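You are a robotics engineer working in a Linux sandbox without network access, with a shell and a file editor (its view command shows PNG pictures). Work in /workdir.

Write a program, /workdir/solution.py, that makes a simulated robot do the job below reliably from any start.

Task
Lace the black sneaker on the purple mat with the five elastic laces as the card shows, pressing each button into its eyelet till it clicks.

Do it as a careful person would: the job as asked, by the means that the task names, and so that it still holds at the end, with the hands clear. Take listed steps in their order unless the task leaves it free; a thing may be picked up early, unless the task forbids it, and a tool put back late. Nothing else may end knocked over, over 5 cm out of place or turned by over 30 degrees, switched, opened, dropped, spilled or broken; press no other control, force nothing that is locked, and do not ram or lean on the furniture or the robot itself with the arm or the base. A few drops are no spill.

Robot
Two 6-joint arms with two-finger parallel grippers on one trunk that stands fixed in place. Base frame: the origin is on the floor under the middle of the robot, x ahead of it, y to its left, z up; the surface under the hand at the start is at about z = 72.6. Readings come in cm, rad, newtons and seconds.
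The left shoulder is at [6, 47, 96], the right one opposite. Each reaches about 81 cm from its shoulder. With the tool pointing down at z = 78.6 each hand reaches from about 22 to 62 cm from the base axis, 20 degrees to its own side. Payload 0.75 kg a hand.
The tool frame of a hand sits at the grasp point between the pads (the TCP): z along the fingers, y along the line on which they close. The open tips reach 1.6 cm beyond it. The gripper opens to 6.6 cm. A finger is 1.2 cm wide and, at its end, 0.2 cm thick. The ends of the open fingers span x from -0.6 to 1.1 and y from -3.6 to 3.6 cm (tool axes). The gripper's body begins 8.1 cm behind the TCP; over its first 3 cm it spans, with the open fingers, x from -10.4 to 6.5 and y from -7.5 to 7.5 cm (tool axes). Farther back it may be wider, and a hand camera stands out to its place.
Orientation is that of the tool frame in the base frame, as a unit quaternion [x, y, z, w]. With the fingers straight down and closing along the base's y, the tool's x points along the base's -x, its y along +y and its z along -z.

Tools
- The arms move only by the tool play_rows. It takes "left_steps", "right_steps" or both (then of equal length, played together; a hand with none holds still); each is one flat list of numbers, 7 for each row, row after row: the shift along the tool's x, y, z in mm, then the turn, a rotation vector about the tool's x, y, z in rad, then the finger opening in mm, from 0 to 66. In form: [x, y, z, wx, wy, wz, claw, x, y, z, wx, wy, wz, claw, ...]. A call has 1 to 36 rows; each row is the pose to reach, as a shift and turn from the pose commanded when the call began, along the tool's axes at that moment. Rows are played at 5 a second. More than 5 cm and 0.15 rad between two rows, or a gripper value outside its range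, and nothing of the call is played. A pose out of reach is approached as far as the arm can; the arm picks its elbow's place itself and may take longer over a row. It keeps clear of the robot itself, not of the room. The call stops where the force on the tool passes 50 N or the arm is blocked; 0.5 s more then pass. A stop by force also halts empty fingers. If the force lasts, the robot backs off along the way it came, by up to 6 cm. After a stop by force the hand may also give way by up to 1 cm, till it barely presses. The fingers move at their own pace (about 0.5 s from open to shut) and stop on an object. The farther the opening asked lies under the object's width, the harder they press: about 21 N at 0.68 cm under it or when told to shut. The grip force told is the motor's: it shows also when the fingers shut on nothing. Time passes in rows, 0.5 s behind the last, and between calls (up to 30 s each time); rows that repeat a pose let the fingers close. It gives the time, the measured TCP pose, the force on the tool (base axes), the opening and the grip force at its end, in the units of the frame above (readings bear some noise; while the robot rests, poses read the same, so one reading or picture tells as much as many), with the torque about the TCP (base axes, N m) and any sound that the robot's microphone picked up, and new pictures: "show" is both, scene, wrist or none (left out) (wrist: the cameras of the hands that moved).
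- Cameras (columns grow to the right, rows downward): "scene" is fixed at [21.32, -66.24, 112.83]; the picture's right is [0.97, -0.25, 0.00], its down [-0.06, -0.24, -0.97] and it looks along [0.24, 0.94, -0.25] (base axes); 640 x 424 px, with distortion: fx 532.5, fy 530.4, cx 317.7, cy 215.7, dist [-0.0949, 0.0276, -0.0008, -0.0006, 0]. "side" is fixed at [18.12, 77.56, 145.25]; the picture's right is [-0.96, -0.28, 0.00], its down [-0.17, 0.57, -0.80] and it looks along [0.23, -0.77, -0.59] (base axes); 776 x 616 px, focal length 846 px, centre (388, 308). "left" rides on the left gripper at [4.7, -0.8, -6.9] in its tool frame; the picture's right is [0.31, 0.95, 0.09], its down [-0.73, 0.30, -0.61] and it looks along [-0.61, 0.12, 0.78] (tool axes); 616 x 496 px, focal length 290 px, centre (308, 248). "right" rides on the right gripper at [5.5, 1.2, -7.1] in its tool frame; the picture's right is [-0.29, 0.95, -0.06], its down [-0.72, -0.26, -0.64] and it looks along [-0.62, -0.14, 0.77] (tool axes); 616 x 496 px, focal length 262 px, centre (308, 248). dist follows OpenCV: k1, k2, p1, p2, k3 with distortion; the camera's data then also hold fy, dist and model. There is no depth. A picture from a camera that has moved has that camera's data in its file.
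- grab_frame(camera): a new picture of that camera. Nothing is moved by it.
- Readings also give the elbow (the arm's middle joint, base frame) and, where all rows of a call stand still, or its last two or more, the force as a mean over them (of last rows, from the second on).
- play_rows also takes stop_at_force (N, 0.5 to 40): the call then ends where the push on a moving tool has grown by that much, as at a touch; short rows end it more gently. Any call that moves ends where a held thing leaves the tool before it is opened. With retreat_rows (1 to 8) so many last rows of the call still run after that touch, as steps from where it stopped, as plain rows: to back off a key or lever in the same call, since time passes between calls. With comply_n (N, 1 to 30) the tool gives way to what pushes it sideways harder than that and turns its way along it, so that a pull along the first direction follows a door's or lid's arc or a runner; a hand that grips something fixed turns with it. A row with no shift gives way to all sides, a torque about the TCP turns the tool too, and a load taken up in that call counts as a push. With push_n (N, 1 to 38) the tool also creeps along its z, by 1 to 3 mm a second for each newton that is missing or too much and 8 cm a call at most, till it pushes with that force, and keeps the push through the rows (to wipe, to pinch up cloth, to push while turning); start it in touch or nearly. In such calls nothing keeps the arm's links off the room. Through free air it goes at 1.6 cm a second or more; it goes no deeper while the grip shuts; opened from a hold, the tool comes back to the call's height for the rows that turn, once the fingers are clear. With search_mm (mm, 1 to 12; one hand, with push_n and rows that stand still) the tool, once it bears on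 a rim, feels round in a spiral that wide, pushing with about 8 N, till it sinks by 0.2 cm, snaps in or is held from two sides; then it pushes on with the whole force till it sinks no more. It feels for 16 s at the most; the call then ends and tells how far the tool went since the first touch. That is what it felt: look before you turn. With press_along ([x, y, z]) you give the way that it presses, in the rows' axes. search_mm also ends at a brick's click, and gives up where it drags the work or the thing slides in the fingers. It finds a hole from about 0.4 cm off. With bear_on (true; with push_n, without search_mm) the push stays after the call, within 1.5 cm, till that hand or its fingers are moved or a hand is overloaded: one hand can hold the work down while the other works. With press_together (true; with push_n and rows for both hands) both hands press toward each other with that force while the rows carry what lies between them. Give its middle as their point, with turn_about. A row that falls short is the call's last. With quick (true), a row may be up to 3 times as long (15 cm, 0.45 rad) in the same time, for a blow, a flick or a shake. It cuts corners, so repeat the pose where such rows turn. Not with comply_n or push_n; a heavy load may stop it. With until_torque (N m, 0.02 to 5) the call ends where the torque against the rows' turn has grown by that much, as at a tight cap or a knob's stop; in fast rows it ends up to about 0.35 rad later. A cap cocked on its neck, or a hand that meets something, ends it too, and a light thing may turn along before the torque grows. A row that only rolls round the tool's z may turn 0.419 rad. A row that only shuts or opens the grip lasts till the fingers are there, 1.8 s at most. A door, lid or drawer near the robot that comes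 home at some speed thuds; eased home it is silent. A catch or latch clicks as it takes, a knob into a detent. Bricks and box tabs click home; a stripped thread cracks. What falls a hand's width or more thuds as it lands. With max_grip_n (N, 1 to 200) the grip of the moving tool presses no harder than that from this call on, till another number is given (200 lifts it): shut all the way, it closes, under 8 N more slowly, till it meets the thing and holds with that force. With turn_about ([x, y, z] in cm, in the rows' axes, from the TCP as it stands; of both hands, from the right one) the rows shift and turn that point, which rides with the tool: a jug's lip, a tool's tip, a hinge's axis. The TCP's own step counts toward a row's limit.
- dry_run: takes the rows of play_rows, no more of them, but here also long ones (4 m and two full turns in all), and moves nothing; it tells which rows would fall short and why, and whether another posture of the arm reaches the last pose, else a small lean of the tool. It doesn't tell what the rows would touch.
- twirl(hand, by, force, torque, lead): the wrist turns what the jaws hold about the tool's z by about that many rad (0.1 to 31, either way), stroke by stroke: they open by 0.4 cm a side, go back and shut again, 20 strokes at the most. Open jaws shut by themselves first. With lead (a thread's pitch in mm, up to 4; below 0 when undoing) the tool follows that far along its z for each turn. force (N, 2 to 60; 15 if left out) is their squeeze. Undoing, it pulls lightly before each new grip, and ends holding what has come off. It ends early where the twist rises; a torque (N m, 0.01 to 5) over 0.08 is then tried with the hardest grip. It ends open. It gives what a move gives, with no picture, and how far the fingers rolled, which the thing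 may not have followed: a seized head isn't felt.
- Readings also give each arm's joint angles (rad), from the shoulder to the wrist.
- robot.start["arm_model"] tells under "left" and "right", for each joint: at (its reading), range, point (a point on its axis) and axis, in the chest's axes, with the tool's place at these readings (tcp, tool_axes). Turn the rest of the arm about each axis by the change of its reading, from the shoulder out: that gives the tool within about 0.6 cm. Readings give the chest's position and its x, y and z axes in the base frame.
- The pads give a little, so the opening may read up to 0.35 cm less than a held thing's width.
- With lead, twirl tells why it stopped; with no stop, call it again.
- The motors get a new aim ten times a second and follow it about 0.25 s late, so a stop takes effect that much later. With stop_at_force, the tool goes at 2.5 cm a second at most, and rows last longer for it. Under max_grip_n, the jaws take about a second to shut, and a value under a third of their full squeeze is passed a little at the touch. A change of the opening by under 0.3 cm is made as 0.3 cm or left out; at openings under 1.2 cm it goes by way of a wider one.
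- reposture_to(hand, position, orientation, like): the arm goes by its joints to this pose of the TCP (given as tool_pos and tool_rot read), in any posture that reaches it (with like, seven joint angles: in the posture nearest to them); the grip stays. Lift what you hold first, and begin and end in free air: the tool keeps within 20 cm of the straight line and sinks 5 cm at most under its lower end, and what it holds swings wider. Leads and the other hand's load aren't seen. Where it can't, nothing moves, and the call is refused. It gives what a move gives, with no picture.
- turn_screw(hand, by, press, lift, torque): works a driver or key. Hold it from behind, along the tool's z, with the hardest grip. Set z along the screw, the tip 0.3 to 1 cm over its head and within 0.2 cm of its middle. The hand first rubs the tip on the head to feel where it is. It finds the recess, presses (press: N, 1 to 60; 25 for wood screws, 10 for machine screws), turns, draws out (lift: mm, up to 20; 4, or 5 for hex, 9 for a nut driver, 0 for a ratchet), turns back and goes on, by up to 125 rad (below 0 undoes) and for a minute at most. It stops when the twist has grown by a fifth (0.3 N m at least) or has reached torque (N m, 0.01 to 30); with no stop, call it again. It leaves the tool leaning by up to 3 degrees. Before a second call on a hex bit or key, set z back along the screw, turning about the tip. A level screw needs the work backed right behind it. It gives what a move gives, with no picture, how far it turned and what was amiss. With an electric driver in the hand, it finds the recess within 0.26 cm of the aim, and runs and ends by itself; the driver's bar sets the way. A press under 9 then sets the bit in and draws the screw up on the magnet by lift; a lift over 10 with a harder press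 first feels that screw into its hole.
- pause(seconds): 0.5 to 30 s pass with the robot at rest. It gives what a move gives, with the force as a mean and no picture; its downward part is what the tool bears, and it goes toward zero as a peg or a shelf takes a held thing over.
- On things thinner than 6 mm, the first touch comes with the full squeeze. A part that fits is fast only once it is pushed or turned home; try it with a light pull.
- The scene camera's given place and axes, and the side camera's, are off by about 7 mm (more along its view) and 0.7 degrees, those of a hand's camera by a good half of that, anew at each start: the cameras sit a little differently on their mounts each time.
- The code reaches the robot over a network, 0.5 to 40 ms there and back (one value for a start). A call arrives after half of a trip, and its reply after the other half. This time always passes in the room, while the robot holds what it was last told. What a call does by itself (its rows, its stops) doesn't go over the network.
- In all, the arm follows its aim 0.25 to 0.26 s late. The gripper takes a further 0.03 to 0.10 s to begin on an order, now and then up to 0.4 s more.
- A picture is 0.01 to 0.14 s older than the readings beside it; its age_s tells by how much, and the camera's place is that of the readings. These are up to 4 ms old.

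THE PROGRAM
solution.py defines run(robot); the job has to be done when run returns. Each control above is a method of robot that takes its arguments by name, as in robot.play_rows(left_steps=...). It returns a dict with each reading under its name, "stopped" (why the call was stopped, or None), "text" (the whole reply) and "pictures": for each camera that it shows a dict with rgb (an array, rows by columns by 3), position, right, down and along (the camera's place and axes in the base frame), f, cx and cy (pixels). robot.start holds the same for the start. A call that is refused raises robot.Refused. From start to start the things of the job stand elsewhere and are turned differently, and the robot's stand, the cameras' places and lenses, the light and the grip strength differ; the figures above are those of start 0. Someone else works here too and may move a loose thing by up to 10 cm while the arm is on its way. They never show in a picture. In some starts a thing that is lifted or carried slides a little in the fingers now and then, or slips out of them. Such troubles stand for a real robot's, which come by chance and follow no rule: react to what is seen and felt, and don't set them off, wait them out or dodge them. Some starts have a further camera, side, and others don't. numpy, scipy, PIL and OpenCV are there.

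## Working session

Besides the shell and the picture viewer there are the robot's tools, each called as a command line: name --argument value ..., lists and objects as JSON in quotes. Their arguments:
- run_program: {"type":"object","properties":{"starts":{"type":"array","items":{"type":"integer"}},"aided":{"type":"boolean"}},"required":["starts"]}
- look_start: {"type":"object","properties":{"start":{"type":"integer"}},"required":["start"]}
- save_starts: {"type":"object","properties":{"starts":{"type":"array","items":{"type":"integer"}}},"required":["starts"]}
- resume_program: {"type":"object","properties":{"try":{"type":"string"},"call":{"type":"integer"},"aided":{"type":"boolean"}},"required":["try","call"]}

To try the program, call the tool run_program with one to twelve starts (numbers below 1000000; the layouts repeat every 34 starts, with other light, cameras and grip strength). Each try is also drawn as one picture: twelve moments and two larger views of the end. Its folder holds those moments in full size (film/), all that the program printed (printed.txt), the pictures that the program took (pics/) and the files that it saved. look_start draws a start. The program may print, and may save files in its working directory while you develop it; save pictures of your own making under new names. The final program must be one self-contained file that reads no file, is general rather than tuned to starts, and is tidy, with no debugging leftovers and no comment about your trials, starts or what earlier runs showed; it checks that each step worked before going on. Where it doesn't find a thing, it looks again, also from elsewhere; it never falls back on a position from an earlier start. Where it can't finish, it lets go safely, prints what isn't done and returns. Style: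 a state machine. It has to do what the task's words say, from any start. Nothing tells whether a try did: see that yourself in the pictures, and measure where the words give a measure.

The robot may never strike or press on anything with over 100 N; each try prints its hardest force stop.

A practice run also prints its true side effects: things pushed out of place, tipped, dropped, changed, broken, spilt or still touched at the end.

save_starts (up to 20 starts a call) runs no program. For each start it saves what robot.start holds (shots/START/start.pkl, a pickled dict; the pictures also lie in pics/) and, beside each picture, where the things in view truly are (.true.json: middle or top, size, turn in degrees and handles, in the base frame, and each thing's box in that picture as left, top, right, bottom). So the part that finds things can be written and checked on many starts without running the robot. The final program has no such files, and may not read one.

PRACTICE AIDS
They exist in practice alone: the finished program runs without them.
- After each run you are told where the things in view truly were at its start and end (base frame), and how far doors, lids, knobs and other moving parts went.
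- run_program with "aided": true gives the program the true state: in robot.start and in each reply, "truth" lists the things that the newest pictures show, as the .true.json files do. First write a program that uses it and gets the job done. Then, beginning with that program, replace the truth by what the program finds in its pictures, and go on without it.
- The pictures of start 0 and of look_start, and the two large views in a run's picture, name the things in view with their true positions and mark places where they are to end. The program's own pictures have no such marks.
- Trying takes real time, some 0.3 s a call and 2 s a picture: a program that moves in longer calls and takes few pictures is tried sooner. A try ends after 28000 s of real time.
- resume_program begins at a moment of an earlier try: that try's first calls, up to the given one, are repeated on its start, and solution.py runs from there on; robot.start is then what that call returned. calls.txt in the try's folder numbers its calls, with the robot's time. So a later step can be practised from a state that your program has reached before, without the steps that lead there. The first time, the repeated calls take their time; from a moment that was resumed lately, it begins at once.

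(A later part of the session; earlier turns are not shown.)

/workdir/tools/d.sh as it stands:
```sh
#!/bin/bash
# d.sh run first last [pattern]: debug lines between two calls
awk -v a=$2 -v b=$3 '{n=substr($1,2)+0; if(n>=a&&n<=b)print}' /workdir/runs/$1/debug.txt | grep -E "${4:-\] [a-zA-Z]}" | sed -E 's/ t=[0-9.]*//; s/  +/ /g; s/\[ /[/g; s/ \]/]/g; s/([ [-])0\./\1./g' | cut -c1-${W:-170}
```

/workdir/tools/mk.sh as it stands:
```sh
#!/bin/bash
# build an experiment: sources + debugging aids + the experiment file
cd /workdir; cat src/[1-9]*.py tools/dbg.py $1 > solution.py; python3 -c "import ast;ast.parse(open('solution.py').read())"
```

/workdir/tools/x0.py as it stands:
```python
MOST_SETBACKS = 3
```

run_program --starts '[36,41]' --aided true

```text
start 36: the program ran to its end; ended at 63 s after 24 calls; force stops 0; side effects: blue lace a is still touched; blue lace b is still touched; blue lace is still touched; picture: runs/019_start36/film.png
truly, at the start (base frame, cm): white elastic lace middle [46.5, 1.8, 74.5]; white lace button middle [46.8, 3.9, 74.3], turned -99.0 degrees; white lace button middle [46.1, -0.3, 74.3], turned -99.0 degrees; orange elastic lace middle [39.5, 2.9, 74.5]; orange lace button middle [39.9, 5.4, 74.3], turned -99.0 degrees; orange lace button middle [39.2, 0.4, 74.3], turned -99.0 degrees; orange elastic lace middle [49.9, 1.2, 74.5]; orange lace button middle [50.3, 3.8, 74.3], turned -99.0 degrees; orange lace button middle [49.5, -1.3, 74.3], turned -99.0 degrees; blue elastic lace middle [53.4, 0.7, 74.4]; blue lace button middle [53.8, 3.4, 74.3], turned -99.0 degrees; blue lace button middle [53.0, -2.0, 74.3], turned -99.0 degrees; blue elastic lace middle [43.0, 2.3, 74.4]; blue lace button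 middle [43.4, 5.0, 74.3], turned -99.0 degrees; blue lace button middle [42.6, -0.4, 74.3], turned -99.0 degrees; lasted sneaker middle [41.8, -15.8, 77.7], turned 177.0 degrees
truly, at the end (base frame, cm): white elastic lace middle [46.3, 2.0, 74.5]; white lace button middle [46.6, 4.1, 74.3], turned -99.0 degrees; white lace button middle [46.0, -0.1, 74.3], turned -99.0 degrees; orange elastic lace middle [39.4, 3.1, 74.4]; orange lace button middle [39.8, 5.6, 74.3], turned -99.0 degrees; orange lace button middle [39.0, 0.6, 74.3], turned -99.0 degrees; orange elastic lace middle [49.7, 1.4, 74.4]; orange lace button middle [50.1, 4.0, 74.3], turned -99.0 degrees; orange lace button middle [49.3, -1.1, 74.3], turned -99.0 degrees; blue elastic lace middle [53.2, 0.9, 74.4]; blue lace button middle [53.6, 3.6, 74.3], turned -99.0 degrees; blue lace button middle [52.8, -1.8, 74.3], turned -99.0 degrees; blue elastic lace middle [43.4, -15.0, 84.5]; blue lace button middle [44.0, -12.1, 84.0], turned -77.0 degrees; blue lace button middle [42.6, -17.7, 84.8], turned -35.0 degrees; lasted sneaker middle [41.8, -15.8, 77.7], turned 177.0 degrees
((len(self.log) - 1, a[1], _snapshot(JOB)))
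                                                                     ~~~~~~~~~^^^^^
  File "solution.py", line 1583, in _snapshot
    return _pickle.dumps((job.first, plain(job, ('rig', 'first', 'calibrate')), plain(job.rig, ('robot',)), [plain(h, ('chain', 'view')) for h in job.rig.hands]))
           ~~~~~~~~~~~~~^^^^^^^^^^^^^^^^^^^^^^^^^^^^^^^^^^^^^^^^^^^^^^^^^^^^^^^^^^^^^^^^^^^^^^^^^^^^^^^^^^^^^^^^^^^^^^^^^^^^^^^^^^^^^^^^^^^^^^^^^^^^^^^^^^^^^^^^^^
_pickle.PicklingError: Can't pickle <class '<run_path>.View'>: import of module '<run_path>' failed

start 41: the program ran to its end; ended at 67 s after 24 calls; force stops 0; side effects: blue lace a is still touched; blue lace b is still touched; blue lace is still touched; picture: runs/019_start41/film.png
truly, at the start (base frame, cm): white elastic lace middle [42.0, 13.0, 74.8]; white lace button middle [41.8, 15.1, 74.6], turned -85.0 degrees; white lace button middle [42.2, 10.9, 74.6], turned -85.0 degrees; orange elastic lace middle [35.0, 12.4, 74.8]; orange lace button middle [34.8, 14.9, 74.6], turned -85.0 degrees; orange lace button middle [35.2, 9.9, 74.6], turned -85.0 degrees; orange elastic lace middle [45.5, 13.3, 74.8]; orange lace button middle [45.3, 15.8, 74.6], turned -85.0 degrees; orange lace button middle [45.7, 10.7, 74.6], turned -85.0 degrees; blue elastic lace middle [49.0, 13.5, 74.8]; blue lace button middle [48.7, 16.3, 74.6], turned -85.0 degrees; blue lace button middle [49.2, 10.8, 74.6], turned -85.0 degrees; blue elastic lace middle [38.5, 12.7, 74.8]; blue lace button middle [38.3, 15.4, 74.6], turned -85.0 degrees; blue lace button middle [38.7, 10.0, 74.6], turned -85.0 degrees; lasted sneaker middle [42.8, -5.7, 78.1], turned 175.0 degrees
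truly, at the end (base frame, cm): white elastic lace middle [42.0, 13.1, 74.8]; white lace button middle [41.8, 15.2, 74.6], turned -86.0 degrees; white lace button middle [42.1, 11.0, 74.6], turned -86.0 degrees; orange elastic lace middle [35.0, 12.6, 74.8]; orange lace button middle [34.8, 15.1, 74.6], turned -86.0 degrees; orange lace button middle [35.2, 10.0, 74.6], turned -86.0 degrees; orange elastic lace middle [45.5, 13.4, 74.8]; orange lace button middle [45.3, 15.9, 74.6], turned -86.0 degrees; orange lace button middle [45.7, 10.8, 74.6], turned -86.0 degrees; blue elastic lace middle [49.0, 13.6, 74.8]; blue lace button middle [48.8, 16.3, 74.6], turned -86.0 degrees; blue lace button middle [49.2, 10.9, 74.6], turned -86.0 degrees; blue elastic lace middle [44.3, -4.8, 84.8]; blue lace button middle [44.8, -2.0, 84.1], turned -58.0 degrees; blue lace button middle [43.7, -7.5, 85.5], turned 15.0 degrees; lasted sneaker middle [42.8, -5.7, 78.1], turned 175.0 degrees
((len(self.log) - 1, a[1], _snapshot(JOB)))
                                                                     ~~~~~~~~~^^^^^
  File "solution.py", line 1583, in _snapshot
    return _pickle.dumps((job.first, plain(job, ('rig', 'first', 'calibrate')), plain(job.rig, ('robot',)), [plain(h, ('chain', 'view')) for h in job.rig.hands]))
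           ~~~~~~~~~~~~~^^^^^^^^^^^^^^^^^^^^^^^^^^^^^^^^^^^^^^^^^^^^^^^^^^^^^^^^^^^^^^^^^^^^^^^^^^^^^^^^^^^^^^^^^^^^^^^^^^^^^^^^^^^^^^^^^^^^^^^^^^^^^^^^^^^^^^^^^^
_pickle.PicklingError: Can't pickle <class '<run_path>.View'>: import of module '<run_path>' failed
```

```bash
cd /workdir; sed -i "s/('chain', 'view'))/('chain', 'view', 'sightings'))/" tools/dbg.py; tools/mk.sh tools/x0.py; W=120 tools/d.sh 019_start36 5 24 'pick|held|grasp' | cut -c1-80
```

```text
[5] STATE pick
[8] pick 1.3 [-.55 .31 -1.12]
[9] pick .4 [-.29 .04 -.41]
[10] pick 0 [-.06 .05 -.06]
[11] grasped left .98 [.3 -. 1.16] [. 21.55 .]
[11] held left .98 [.31 . 1.18] 21.552 [.79 . 2.39] .537
[19] grasped right .98 [.28 . .88] [. 21.18 .]
[19] held right .98 [.36 -.03 .98] 21.185 [.83 -.03 2.19] .578
[22] held left .98 [.36 . 1.24] 21.552 [.84 . 2.45] .667
[22] held right .98 [.39 -.03 1.02] 21.185 [.86 -.03 2.23] .782
[23] held left .98 [.36 -.03 1.24] 21.552 [.84 -.03 2.45] .678
[23] held right .98 [.37 .03 1.] 24.05 [.9 .03 2.19] .775
[24] held left .98 [.36 . 1.24] 24.417 [.9 . 2.42] .619
[24] held right .98 [.36 . .98] 24.05 [.89 . 2.17] .755
```

run_program --starts '[36,41]' --aided true

```text
start 36: the program ran to its end; ended at 751 s after 527 calls; force stops 0; side effects: orange lace a is still touched; orange lace b is still touched; orange lace is still touched; picture: runs/020_start36/film.png
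truly, at the start (base frame, cm): white elastic lace middle [46.5, 1.8, 74.5]; white lace button middle [46.8, 3.9, 74.3], turned -99.0 degrees; white lace button middle [46.1, -0.3, 74.3], turned -99.0 degrees; orange elastic lace middle [39.5, 2.9, 74.5]; orange lace button middle [39.9, 5.4, 74.3], turned -99.0 degrees; orange lace button middle [39.2, 0.4, 74.3], turned -99.0 degrees; orange elastic lace middle [49.9, 1.2, 74.5]; orange lace button middle [50.3, 3.8, 74.3], turned -99.0 degrees; orange lace button middle [49.5, -1.3, 74.3], turned -99.0 degrees; blue elastic lace middle [53.4, 0.7, 74.4]; blue lace button middle [53.8, 3.4, 74.3], turned -99.0 degrees; blue lace button middle [53.0, -2.0, 74.3], turned -99.0 degrees; blue elastic lace middle [43.0, 2.3, 74.4]; blue lace button middle [43.4, 5.0, 74.3], turned -99.0 degrees; blue lace button middle [42.6, -0.4, 74.3], turned -99.0 degrees; lasted sneaker middle [41.8, -15.8, 77.7], turned 177.0 degrees
truly, at the end (base frame, cm): white elastic lace middle [46.1, 2.1, 74.5]; white lace button middle [46.4, 4.2, 74.3], turned -99.0 degrees; white lace button middle [45.8, 0.0, 74.3], turned -101.0 degrees; orange elastic lace middle [39.1, -15.6, 82.3]; orange lace button middle [38.0, -13.5, 81.7], turned -117.0 degrees; orange lace button middle [40.2, -17.8, 83.5], turned -112.0 degrees; orange elastic lace middle [49.6, 1.6, 74.4]; orange lace button middle [49.9, 4.1, 74.3], turned -96.0 degrees; orange lace button middle [49.2, -0.9, 74.3], turned -99.0 degrees; blue elastic lace middle [43.8, -16.4, 82.0]; blue lace button middle [42.7, -14.0, 81.5], turned -65.0 degrees; blue lace button middle [45.2, -18.8, 81.9], turned 10.0 degrees; blue elastic lace middle [43.9, -16.3, 81.8]; blue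 lace button middle [44.6, -13.6, 81.9], turned -179.0 degrees; blue lace button middle [43.2, -18.9, 81.5], turned 18.0 degrees; lasted sneaker middle [42.9, -16.4, 77.7], turned -173.0 degrees
stamp: the button does not click
stamp: the button does not click
press: the eyelet is not where it was
Not done: the orange lace from eyelet 2 to 6, the orange lace from eyelet 1 to 7, the white lace from eyelet 0 to 5

start 41: the program ran to its end; ended at 306 s after 189 calls; force stops 0; side effects: none; picture: runs/020_start41/film.png
truly, at the start (base frame, cm): white elastic lace middle [42.0, 13.0, 74.8]; white lace button middle [41.8, 15.1, 74.6], turned -85.0 degrees; white lace button middle [42.2, 10.9, 74.6], turned -85.0 degrees; orange elastic lace middle [35.0, 12.4, 74.8]; orange lace button middle [34.8, 14.9, 74.6], turned -85.0 degrees; orange lace button middle [35.2, 9.9, 74.6], turned -85.0 degrees; orange elastic lace middle [45.5, 13.3, 74.8]; orange lace button middle [45.3, 15.8, 74.6], turned -85.0 degrees; orange lace button middle [45.7, 10.7, 74.6], turned -85.0 degrees; blue elastic lace middle [49.0, 13.5, 74.8]; blue lace button middle [48.7, 16.3, 74.6], turned -85.0 degrees; blue lace button middle [49.2, 10.8, 74.6], turned -85.0 degrees; blue elastic lace middle [38.5, 12.7, 74.8]; blue lace button middle [38.3, 15.4, 74.6], turned -85.0 degrees; blue lace button middle [38.7, 10.0, 74.6], turned -85.0 degrees; lasted sneaker middle [42.8, -5.7, 78.1], turned 175.0 degrees
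truly, at the end (base frame, cm): white elastic lace middle [41.9, 13.3, 74.8]; white lace button middle [41.7, 15.4, 74.6], turned -86.0 degrees; white lace button middle [42.0, 11.3, 74.6], turned -86.0 degrees; orange elastic lace middle [34.9, 12.8, 74.8]; orange lace button middle [34.7, 15.4, 74.6], turned -84.0 degrees; orange lace button middle [35.1, 10.3, 74.6], turned -86.0 degrees; orange elastic lace middle [45.3, 13.6, 74.8]; orange lace button middle [45.1, 16.2, 74.6], turned -86.0 degrees; orange lace button middle [45.5, 11.1, 74.6], turned -86.0 degrees; blue elastic lace middle [43.8, -4.7, 82.4]; blue lace button middle [43.2, -2.0, 81.9], turned -59.0 degrees; blue lace button middle [44.6, -7.4, 82.4], turned 27.0 degrees; blue elastic lace middle [43.9, -4.5, 82.2]; blue lace button middle [45.2, -2.1, 82.3], turned -83.0 degrees; blue lace button middle [42.6, -7.0, 81.9], turned -30.0 degrees; yellow duster middle [34.9, -28.8, 72.8], its own corners [[47.3, -42.2, 72.8], [48.4, -16.5, 72.8], [22.5, -15.5, 72.8], [21.6, -41.1, 72.8]], 99% lying open
stamp: the button does not click
Not done: the blue lace from eyelet 3 to 9, the orange lace from eyelet 2 to 6, the orange lace from eyelet 1 to 7, the white lace from eyelet 0 to 5
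```

```bash
cd /workdir && ls && wc -l src/* && cat src/10_geometry.py src/20_arm.py
```

```text
old
pics
runs
shots
solution.py
src
start0
tools
view
   93 src/10_geometry.py
  289 src/20_arm.py
  230 src/30_vision.py
  265 src/40_find.py
  129 src/50_postures.py
  543 src/60_job.py
 1549 total
import copy
import itertools

import cv2
import numpy as np
from scipy.ndimage import map_coordinates
from scipy.spatial.transform import Rotation

UP = np.array([0.0, 0.0, 1.0])


# ---------------------------------------------------------------- geometry (cm, rad)

def unit(v):
    v = np.asarray(v, float)
    return v / np.linalg.norm(v, axis=-1, keepdims=True)


def spin(vector):
    return Rotation.from_rotvec(vector).as_matrix()


def spin_of(matrix):
    return Rotation.from_matrix(matrix).as_rotvec()


def about_z(angle):
    c, s = np.cos(angle), np.sin(angle)
    return np.array([[c, -s, 0], [s, c, 0], [0, 0, 1.0]])


def about_y(angle):
    c, s = np.cos(angle), np.sin(angle)
    return np.array([[c, 0, s], [0, 1.0, 0], [-s, 0, c]])


def frame(axes=None, origin=(0, 0, 0)):
    pose = np.eye(4)
    if axes is not None:
        pose[:3, :3] = axes
    pose[:3, 3] = origin
    return pose


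def axes_along(z, x_near=None):
    """Axes whose z is given and whose x lies as near as it can to x_near."""
    z = unit(z)
    x = np.eye(3)[np.argmin(abs(z))] if x_near is None else np.asarray(x_near, float)
    x = unit(x - z * (x @ z))
    return np.column_stack([x, np.cross(z, x), z])


def inverse(pose):
    return frame(pose[:3, :3].T, -pose[:3, :3].T @ pose[:3, 3])


def carry(pose, points):
    return np.asarray(points, float) @ pose[:3, :3].T + pose[:3, 3]


def carry_all(poses, points):
    return points @ poses[:, :3, :3].transpose(0, 2, 1) + poses[:, None, :3, 3]


def shifted(pose, shift):
    return frame(pose[:3, :3], pose[:3, 3] + shift)


def between(a, b, part):
    turn = spin(part * spin_of(a[:3, :3].T @ b[:3, :3]))
    return frame(a[:3, :3] @ turn, a[:3, 3] + part * (b[:3, 3] - a[:3, 3]))


def offset(a, b):
    """Shift and turn that lead from pose a to pose b, in the outer axes."""
    return np.r_[b[:3, 3] - a[:3, 3], spin_of(b[:3, :3] @ a[:3, :3].T)]


def angle_between(a, b):
    return np.arccos(np.clip(unit(a) @ unit(b), -1, 1))


def turn_onto(a, b):
    """The smallest turn that takes direction a to direction b."""
    axis = np.cross(unit(a), unit(b))
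    return spin(axis / max(np.linalg.norm(axis), 1e-9) * angle_between(a, b))


def heading(azimuth, tilt):
    """A direction that leans by tilt from straight down, toward azimuth."""
    return np.array([np.sin(tilt) * np.cos(azimuth), np.sin(tilt) * np.sin(azimuth), -np.cos(tilt)])


# ---------------------------------------------------------------- the arms

UPPER_ARM, ELBOW_BEND, FOREARM, HAND = 30.585, 0.1960, 30.0, 19.97
JOINT_LOW = np.array([-3.0, -1.78, 0.10, -2.98, -1.78, -2.98])
JOINT_HIGH = np.array([3.0, 1.20, 3.05, 2.98, 2.14, 2.98])
STIFFNESS = np.array([260, 245, 300, 100, 110, 60]) * 100.0
LAG_DOUBT = np.array([1, 8, 4, 2.5, 2, 2, 1.5, 5, 3, 2.5, 3.5, 1]) / 1000

# In the tool frame: where the fingertips hold a thing, their leading corner, and balls (x, y, z, radius) that cover the shut hand.
NIP, CORNER = np.array([0.33, 0.0, 1.24]), np.array([0.8, 0.0, 1.48])
BALLS = np.array([[0.4, 0, 0.7, 1.2], [0.2, 0, -1.5, 2.0], [0, 1.3, -4, 2.0], [0, -1.3, -4, 2.0], [0, 2.6, -6.8, 2.4],
                  [0, -2.6, -6.8, 2.4], [1.2, 3.5, -9.3, 2.6], [1.2, -3.5, -9.3, 2.6], [-1.2, 3.5, -9.3, 2.6],
                  [-1.2, -3.5, -9.3, 2.6], [0, 0, -10, 3.5], [0, 0, -14, 3.5], [0, 0, -19, 4.0], [-8.6, 0, -11.7, 3.1],
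                  [-5, 0, -12, 2.5], [5.6, 0, -8.2, 2.0]])


class Chain:
    """Kinematics of one arm. Its six joints are counted so that both arms turn the same way."""

    def __init__(self, shoulder, mirrored):
        self.shoulder = np.array(shoulder, float)
        self.signs = np.array([-1, 1, 1, -1, 1, -1]) if mirrored else np.ones(6)

    def from_reading(self, angles):
        return np.delete(np.array(angles, float), 2) * self.signs

    def to_reading(self, q):
        return [float(a) for a in np.insert(q * self.signs, 2, 0.0)]

    def forward(self, q):
        waist = about_z(q[0])
        fore = waist @ about_y(q[1] + q[2])
        wrist = self.shoulder + UPPER_ARM * (waist @ about_y(q[1] + ELBOW_BEND))[:, 2] + FOREARM * fore[:, 2]
        axes = fore @ about_z(q[3]) @ about_y(q[4]) @ about_z(q[5])
        return frame(axes, wrist + HAND * axes[:, 2])

    def jacobian(self, q):
        here = self.forward(q)
        return np.column_stack([offset(here, self.forward(q + 1e-5 * e)) / 1e-5 for e in np.eye(6)])

    def place_wrist(self, wrist):
        """The first three joints for a place of the wrist; None beyond reach."""
        w = wrist - self.shoulder
        cosine = (w @ w - UPPER_ARM ** 2 - FOREARM ** 2) / (2 * UPPER_ARM * FOREARM)
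        if abs(cosine) > 1:
            return None
        fold = np.arccos(cosine)
        lean = np.arctan2(np.hypot(w[0], w[1]), w[2]) - np.arctan2(FOREARM * np.sin(fold), UPPER_ARM + FOREARM * cosine)
        return np.array([np.arctan2(w[1], w[0]), lean - ELBOW_BEND, fold + ELBOW_BEND])

    def postures(self, pose):
        """The joint angles within their ranges that give this pose."""
        arm = self.place_wrist(pose[:3, 3] - HAND * pose[:3, 2])
        if arm is None:
            return []
        m = (about_z(arm[0]) @ about_y(arm[1] + arm[2])).T @ pose[:3, :3]
        found = []
        for s in (1, -1):
            q = np.r_[arm, np.arctan2(s * m[1, 2], s * m[0, 2]), s * np.arccos(np.clip(m[2, 2], -1, 1)),
                      np.arctan2(s * m[2, 1], -s * m[2, 0])]
            if np.all(q > JOINT_LOW) and np.all(q < JOINT_HIGH):
                found.append(q)
        return found

    def follow(self, q, pose, point=(0, 0, 0), stiff=0.3):
        """Joints near q that put a point of the tool where it is in pose, and its axes about so."""
        grip = frame(None, point)
        weight = np.array([1, 1, 1, 6, 6, 6.0])
        start = q
        for _ in range(8):
            here = self.forward(q)
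            jac = self.jacobian(q)
            jac[:3] += np.cross(jac[3:].T, here[:3, :3] @ np.asarray(point, float)).T
            a = np.vstack([weight[:, None] * jac, stiff * np.eye(6)])
            b = np.r_[weight * offset(here @ grip, pose @ grip), stiff * (start - q)]
            step = np.linalg.lstsq(a, b, rcond=None)[0]
            q = np.clip(q + step * min(1.0, 0.3 / max(abs(step).max(), 1e-9)), JOINT_LOW, JOINT_HIGH)
            if abs(step).max() < 2e-4:
                break
        return q


class Hand:
    """What is known of one arm: its readings, its last command, its camera and its load."""

    def __init__(self, name, start):
        self.name, self.side = name, 1 if name == 'left' else -1
        shoulder = np.array(start['chest position']) + start['arm_model'][name]['point'][1]
        self.chain = Chain(shoulder, name == 'left')
        self.read(start)
        self.command, self.way = self.pose, np.zeros(6)
        self.opening = min(6.6, self.gap)
        self.lag_fix, self.lag_doubt = np.zeros(12), np.diag(LAG_DOUBT ** 2)
        self.camera_fix = np.eye(4)
        self.view = None
        self.held, self.sightings = None, []
        self.shoe = None

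    def read(self, reply):
        name = self.name
        if name + '_tool_pos' in reply:
            self.pose = frame(Rotation.from_quat(reply[name + '_tool_rot']).as_matrix(), reply[name + '_tool_pos'])
            self.q = self.chain.from_reading(reply[name + '_joint angles'])
            self.gap = reply[name + '_finger_gap']
            self.force = np.array(reply[name + '_contact_force'])

    def holds(self):
        return self.opening == 0 and 0.5 < self.gap < 1.5

    def lag(self, q, way):
        """How far each joint rests behind its command; way is from -1 (it falls) to 1 (it rises)."""
        load = np.sin(q[1] + ELBOW_BEND) + 0.6 * np.sin(q[1] + q[2])
        middle = np.array([0, -0.005 - 0.03 * max(load - 1, -0.15), 0.001, 0, 0, 0])
        half = np.array([0.0025, 0.004 + 0.012 * load, 0.008, 0.0035, 0.0045, 0.002])
        return middle + self.lag_fix[:6] + way * (half + self.lag_fix[6:])

    def commands(self, path):
        """The joint commands that make the arm go along path in spite of its friction."""
        steps = np.diff([self.q, *path], axis=0)
        ways = np.clip(steps / 0.002, -1, 1)
        return [q + self.lag(q, way) for q, way in zip(path, ways)], ways[-1]

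    def jacobian_at(self, point):
        jac = self.chain.jacobian(self.q)
        jac[:3] += np.cross(jac[3:].T, self.pose[:3, :3] @ np.asarray(point, float)).T
        return jac

    def step(self, shift, point, turn=(0, 0, 0)):
        """The joint step for a small shift of a point of the tool, mostly by the joints that stick least."""
        weight = np.array([1, 1, 1, 3, 3, 3.0])
        a = np.vstack([weight[:, None] * self.jacobian_at(point), np.diag([2, 3, 3, 1, 1, 1.0])])
        return np.linalg.lstsq(a, np.r_[weight * np.r_[shift, turn], np.zeros(6)], rcond=None)[0]

    def flex(self, force, point):
        """How far the commands must lie beyond the joints for a point of the tool to press with this force."""
        return self.jacobian_at(point)[:3].T @ force / STIFFNESS

    def learn_lag(self, before, goal, way):
        """After a free move, fit the lag to what the joints did (a Kalman filter)."""
        change = min(1.0, 0.02 + 1.2 * np.linalg.norm((goal - before)[1:3]) + 0.3 * np.linalg.norm((goal - before)[3:]))
        self.lag_doubt += change * (0.5 * np.diag(LAG_DOUBT ** 2) - 0.5 * self.lag_doubt)
        jac = self.chain.jacobian(self.q)
        moved = abs(self.q - before) > 0.0025
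        driven = moved | (abs(way) == 1)
        effect = jac @ np.hstack([np.diag(driven * 1.0), np.diag(way * driven)])
        noise = np.diag([0.035 ** 2] * 3 + [0.004 ** 2] * 3) + (jac * np.where(driven, 0, 0.0015 ** 2)) @ jac.T
        gain = self.lag_doubt @ effect.T @ np.linalg.inv(effect @ self.lag_doubt @ effect.T + noise)
        self.lag_fix += gain @ jac @ np.clip(goal - self.q, -0.02, 0.02)
        self.lag_doubt -= gain @ effect @ self.lag_doubt


class Setback(Exception):
    """A step did not end as planned."""


class Rig:
    """Both arms, moved along paths of joint angles."""

    def __init__(self, robot):
        self.robot = robot
        self.left, self.right = Hand('left', robot.start), Hand('right', robot.start)
        self.hands = (self.left, self.right)
        self.clicked = False
        self.take(robot.start)

    def other(self, hand):
        return self.right if hand is self.left else self.left

    def take(self, reply):
        self.clicked |= any(word in str(reply.get('heard')) for word in ('snap', 'click'))
        for hand in self.hands:
            hand.read(reply)
            picture = (reply.get('pictures') or {}).get(hand.name)
            if picture is not None:
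                hand.view = View(picture, hand)
        return reply

    def look(self, hand):
        self.take(self.robot.grab_frame(camera=hand.name))
        return hand.view

    def play(self, poses, look):
        """One call: commanded poses, row by row, for each hand in poses."""
        steps, before = {}, {hand: hand.q for hand in poses}
        for hand, rows in poses.items():
            rows = [inverse(hand.command) @ pose for pose in rows]
            steps[hand.name + '_steps'] = [float(x) for p in rows for x in (*10 * p[:3, 3], *spin_of(p[:3, :3]), 10 * hand.opening)]
        reply = self.take(self.robot.play_rows(**steps, show='wrist' if look else 'none'))
        for hand, rows in poses.items():
            way = np.sign(hand.q - before[hand])
            hand.command = hand.chain.forward(hand.q + hand.lag(hand.q, way)) if reply['stopped'] else rows[-1]
        if reply['stopped']:
            raise Setback(f'a move was stopped ({reply["stopped"]})')

    def move(self, paths, rest=1, look=False, free=True, flex=0.0):
        """Take the hands along their paths, which are equally long. free: they touch nothing."""
        before = {hand: hand.q for hand in paths}
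        rows = {}
        for hand, path in paths.items():
            commands, hand.way = hand.commands(path)
            rows[hand] = [hand.command] + [hand.chain.forward(q + flex) for q in commands]
        fine = {hand: [] for hand in paths}
        for k in range(len(next(iter(paths.values())))):
            gaps = np.array([offset(r[k], r[k + 1]) for r in rows.values()])
            parts = 1 + int(max(np.linalg.norm(gaps[:, :3], axis=1).max() / 4.5, np.linalg.norm(gaps[:, 3:], axis=1).max() / 0.14))
            for hand, r in rows.items():
                fine[hand] += [between(r[k], r[k + 1], (i + 1) / parts) for i in range(parts)]
        for r in fine.values():
            r += [r[-1]] * rest
        count = len(next(iter(fine.values())))
        for first in range(0, count, 36):
            self.play({hand: r[first:first + 36] for hand, r in fine.items()}, look and first + 36 >= count)
        for hand, path in paths.items():
            if free:
                hand.learn_lag(before[hand], path[-1], hand.way)

    def go(self, hand, *poses, pace=2.0, **options):
        """Go along straight lines through poses, pace cm a row."""
        q, here, path = hand.q, hand.pose, []
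        for pose in poses:
            gap = offset(here, pose)
            count = 1 + int(max(np.linalg.norm(gap[:3]) / pace, np.linalg.norm(gap[3:]) / 0.1))
            for k in range(count):
                q = hand.chain.follow(q, between(here, pose, (k + 1) / count), NIP)
                path.append(q)
            here = pose
        self.move({hand: path}, **options)

    def swing(self, hand, goal, **options):
        """Go to a posture by the joints, with the fingertips on a straight line."""
        self.move({hand: swing_path(hand.chain, hand.q, goal)}, **options)

    def swing_both(self, goals, **options):
        """Both hands go to their postures; the distance between their fingertips changes evenly."""
        count = max(rows_for(hand.chain, hand.q, goals[hand]) for hand in self.hands)
        part = np.linspace(0, 1, count + 1)[1:, None]
        (a0, a1), (b0, b1) = [(nip_of(hand.chain, hand.q), nip_of(hand.chain, goals[hand])) for hand in self.hands]
        middle = ((1 - part) * (a0 + b0) + part * (a1 + b1)) / 2
        span = (1 - part) * np.linalg.norm(a0 - b0) + part * np.linalg.norm(a1 - b1)
        half = span / 2 * unit((1 - part) * unit(a0 - b0) + part * unit(a1 - b1))
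        self.move({hand: swing_path(hand.chain, hand.q, goals[hand], track)
                   for hand, track in zip(self.hands, (middle + half, middle - half))}, **options)

    def nudge(self, hand, goal, point=NIP, **options):
        """A short exact move that puts a point of the tool where it is at the tool pose goal."""
        shift = carry(goal, point) - carry(hand.pose, point)
        step = hand.step(shift, point, offset(hand.pose, goal)[3:])
        count = 1 + int(np.linalg.norm(shift) / 0.6)
        self.move({hand: [hand.q + step * (k + 1) / count for k in range(count)]}, **options)

    def bear(self, hand, point, shift, force):
        """Urge a point of the tool on, so that it presses with this force once it has made that shift, and look."""
        way = hand.step(0.25 * unit(shift), point)
        self.move({hand: [hand.q + way]}, look=True, free=False, flex=hand.step(shift, point) - way + hand.flex(force, point))

    def grip(self, hand, opening, look=False, lean=0.0, rest=4):
        """Set the fingers, with the joints so little strained that they stay; lean keeps a part of their last strain."""
        hand.opening = opening
        self.move({hand: [hand.q + 0.002 * lean * np.sign(hand.way)]}, rest=rest, look=look, free=False)


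def nip_of(chain, q):
    return carry(chain.forward(q), NIP)


def rows_for(chain, start, goal):
    return 1 + int(max(np.linalg.norm(nip_of(chain, goal) - nip_of(chain, start)) / 2.5, abs(goal - start)[3:].sum() / 0.16))


def swing_path(chain, start, goal, track=None):
    """Joints that turn the wrist evenly from start to goal while the fingertips go straight, or along track."""
    if track is None:
        track = np.linspace(nip_of(chain, start), nip_of(chain, goal), rows_for(chain, start, goal) + 1)[1:]
    ease = np.array([1, 1, 1, 0.3, 0.3, 0])
    path = []
    for k, place in enumerate(track):
        q = start + (k + 1) / len(track) * (goal - start)
        for _ in range(4):
            jac = chain.jacobian(q)[:3] * ease
            q = q + ease * (jac.T @ np.linalg.solve(jac @ jac.T + 2 * np.eye(3), place - nip_of(chain, q)))
            q = np.clip(q, JOINT_LOW, JOINT_HIGH)
        path.append(q)
    return path


def room_between(a, b):
    """The free space between two hands at these tool poses."""
    apart = np.linalg.norm(carry(a, BALLS[:, :3])[:, None] - carry(b, BALLS[:, :3]), axis=-1)
    return (apart - BALLS[:, 3] - BALLS[:, 3, None]).min()
```

```bash
cd /workdir && cat src/50_postures.py
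```

```text
# ---------------------------------------------------------------- choosing postures

def grip_frame(lean):
    """Where a button is to sit in the tool frame when its stud leans by this angle toward the camera."""
    axes = about_y(lean)
    return frame(axes, np.array([TIP_X, 0, TIP_Z]) - (HEAD_HALF - 0.04 - 0.5 * np.sin(lean)) * axes[:, 2])


def jut(held):
    """How far a button's head stands out beyond the fingertips."""
    return HEAD_HALF - carry(inverse(held), CORNER)[2]


def lifted(button, height):
    return button @ frame(None, [0, 0, -height])


def strain(q):
    """How near a posture is to a stretched arm, a straight wrist or the end of a joint."""
    near = [(0.85 - q[2]) / 0.1, (0.55 - q[4]) / 0.15, (abs(q[3]) - 2.6) / 0.3, *(0.12 - np.minimum(q - JOINT_LOW, JOINT_HIGH - q)) / 0.06]
    return np.sum(np.maximum(near, 0) ** 2)


def best_posture(hand, choices):
    """Among (cost, tool pose, label), the one with the least cost and strain, as (total, joints, label)."""
    found = [(cost + strain(q), q, label) for cost, pose, label in choices for q in hand.chain.postures(pose) if q[4] > 0]
    if not found:
        raise Setback(f'the {hand.name} hand cannot reach the place')
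    return min(found, key=lambda f: f[0])


def leaned(pose, most):
    """Choices of tool poses that lean by up to so much about the fingertips."""
    nip = frame(None, NIP)
    ticks = np.linspace(-most, most, 5)
    return [((a * a + b * b) / 0.1 ** 2, pose @ nip @ frame(spin([a, b, 0])) @ inverse(nip), None) for a in ticks for b in ticks]


def posture_near(hand, pose, most=0.3):
    return best_posture(hand, leaned(pose, most))[1]


def pointing(place, azimuth, tilt, camera_side):
    return frame(axes_along(heading(azimuth, tilt), camera_side), place) @ frame(None, -NIP)


def stance(hand, place, inward, tilt, camera_side=(-1, 0.3, -0.5)):
    """The posture with the fingertips at place, pointing inward by so much from ahead; y counts toward the hand's own side."""
    mirror = np.array([1, hand.side, 1])
    return posture_near(hand, pointing(mirror * place, -hand.side * inward, tilt, mirror * camera_side))


def finger_room(tool, points, gap):
    """The free space between these points and the fingers."""
    x, y, z = carry(inverse(tool), points).T
    back = TIP_Z - z
    return np.max([-back, x - 0.91 - 0.2 * back, (-0.08 - 0.36 * back - x) / 1.06, (abs(y) - gap / 2 - 0.16 - 0.44 * back) / 1.09], axis=0).min()


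def shoe_room(tool, shoe):
    """The free space between a hand's body and the shoe, the table, or what stands behind the heel."""
    x, y, z = carry(inverse(shoe) @ tool, BALLS[2:, :3]).T
    off_shoe = np.hypot(np.maximum(abs(y) - 3.5, 0), np.maximum(z - np.minimum(5, 3.8 + 0.3 * x), 0))
    return (np.min([off_shoe, z + 1.5, 16 - x], axis=0) - BALLS[2:, 3]).min()


def lack(room, wanted, scale):
    return (max(wanted - room, 0) / scale) ** 2


def seat_for(hand, held, shoe, k, laced):
    """How a hand best puts its button into eyelet k: the cost, and the button's pose in the shoe's frame."""
    heads = np.vstack([carry(shoe @ seat(n), HEAD[::2]) for n in laced]) if laced else None
    choices = []
    for yaw, tilt in itertools.product(np.arange(-0.6, 1.21, 0.15), (0, 0.06, 0.12, 0.18, -0.08)):
        pose = seat(k) @ frame(about_z(hand.side * yaw) @ about_y(-tilt), STUD_END) @ frame(None, -STUD_END)
        tool = shoe @ pose @ inverse(held)
        cost = (yaw / 0.7) ** 2 + (tilt / 0.07) ** 2 + (lack(finger_room(tool, heads, 1.5), 0.45, 0.12) if laced else 0)
        choices.append((cost, shoe @ lifted(pose, 1.0) @ inverse(held), pose))
    cost, _, pose = best_posture(hand, choices)
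    return cost, pose


def waiting_pose(hand, k, colour, partner, button):
    """Where a hand waits beside eyelet k, clear of the partner's tool that holds the other button; all in the shoe's frame."""
    choices = []
    for out, ahead, up in itertools.product((-0.4, 0.4, 1.2), (-1.2, 0, 1.2), (2.6, 3.4)):
        place = EYELETS[k] + [ahead, hand.side * out, up + 0.3 * ahead]
        stretch = lack(SPAN[colour] - np.linalg.norm(place - button[:3, 3]), 0, 0.9) + (3.4 - up) / 2
        for inward, tilt, roll in itertools.product(np.arange(1.2, 2.3, 0.25), (0.6, 0.8, 1.0, 1.2), (-0.5, 0, 0.5)):
            tool = pointing(place, -hand.side * inward, tilt, [-1, 0, roll])
            cost = (stretch + lack(room_between(tool, partner), 2.5, 0.5) + lack(shoe_room(tool, np.eye(4)), 1.5, 0.5)
                    + tilt ** 2 + roll ** 2)
            choices.append((cost, hand.shoe @ tool, tool))
    return best_posture(hand, sorted(choices, key=lambda c: c[0])[:300])[2]


def vantage(tools, points):
    """The shift of the hands from these tool poses that gives their cameras the best sight of the points."""
    around = 1.5 * np.array([[1, 0, 0], [-1, 0, 0], [0, 1, 0], [0, -1, 0]])

    def cost(shift):
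        views = [copy.copy(hand.view).place(shifted(tool, shift), hand.camera_fix) for hand, tool in tools.items()]
        for view, hand in zip(views, tools):
            view.gap, view.screens = max(hand.opening, 2 * HEAD_RADIUS), []
        return sum(1 - view.clear(points[:, None] + around).mean() for view in views) + 0.03 * np.linalg.norm(shift)

    return min(np.array(list(itertools.product((-8, -6, -4, -2, 0), (-2, 0, 2, 4), (4.0, 6.5, 9)))), key=cost)


def pushes(axis, across):
    """Ever harder forces along an axis, steep enough to leave the shoe standing; the harder ones rock a little across."""
    way = heading(np.arctan2(axis[1], axis[0]), min(angle_between(axis, -UP), 0.58))
    return [force * unit(way + 0.1 * (force > 20) * (-1) ** k * across) for k, force in enumerate([2, *range(6, 39, 4), 38, 38])]


def likeliest_hole(misses):
    """Where to aim next, beside the hole as it is seen, after the stud has met the rim at these places."""
    ticks = np.arange(-0.6, 0.61, 0.05)
    places = np.array(list(itertools.product(ticks, ticks)))

    def enters(spots):
        return 0.9 / (1 + np.exp((np.linalg.norm(places - spots[:, None], axis=-1) - 0.17) / 0.04))

    belief = (1 + np.sum(((places - [0.06, 0]) / [0.2, 0.16]) ** 2, axis=1)) ** -2.5
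    belief *= np.prod(1 - enters(np.reshape(misses, (-1, 2))), axis=0)
    return places[np.argmax(enters(places) @ belief)]
```

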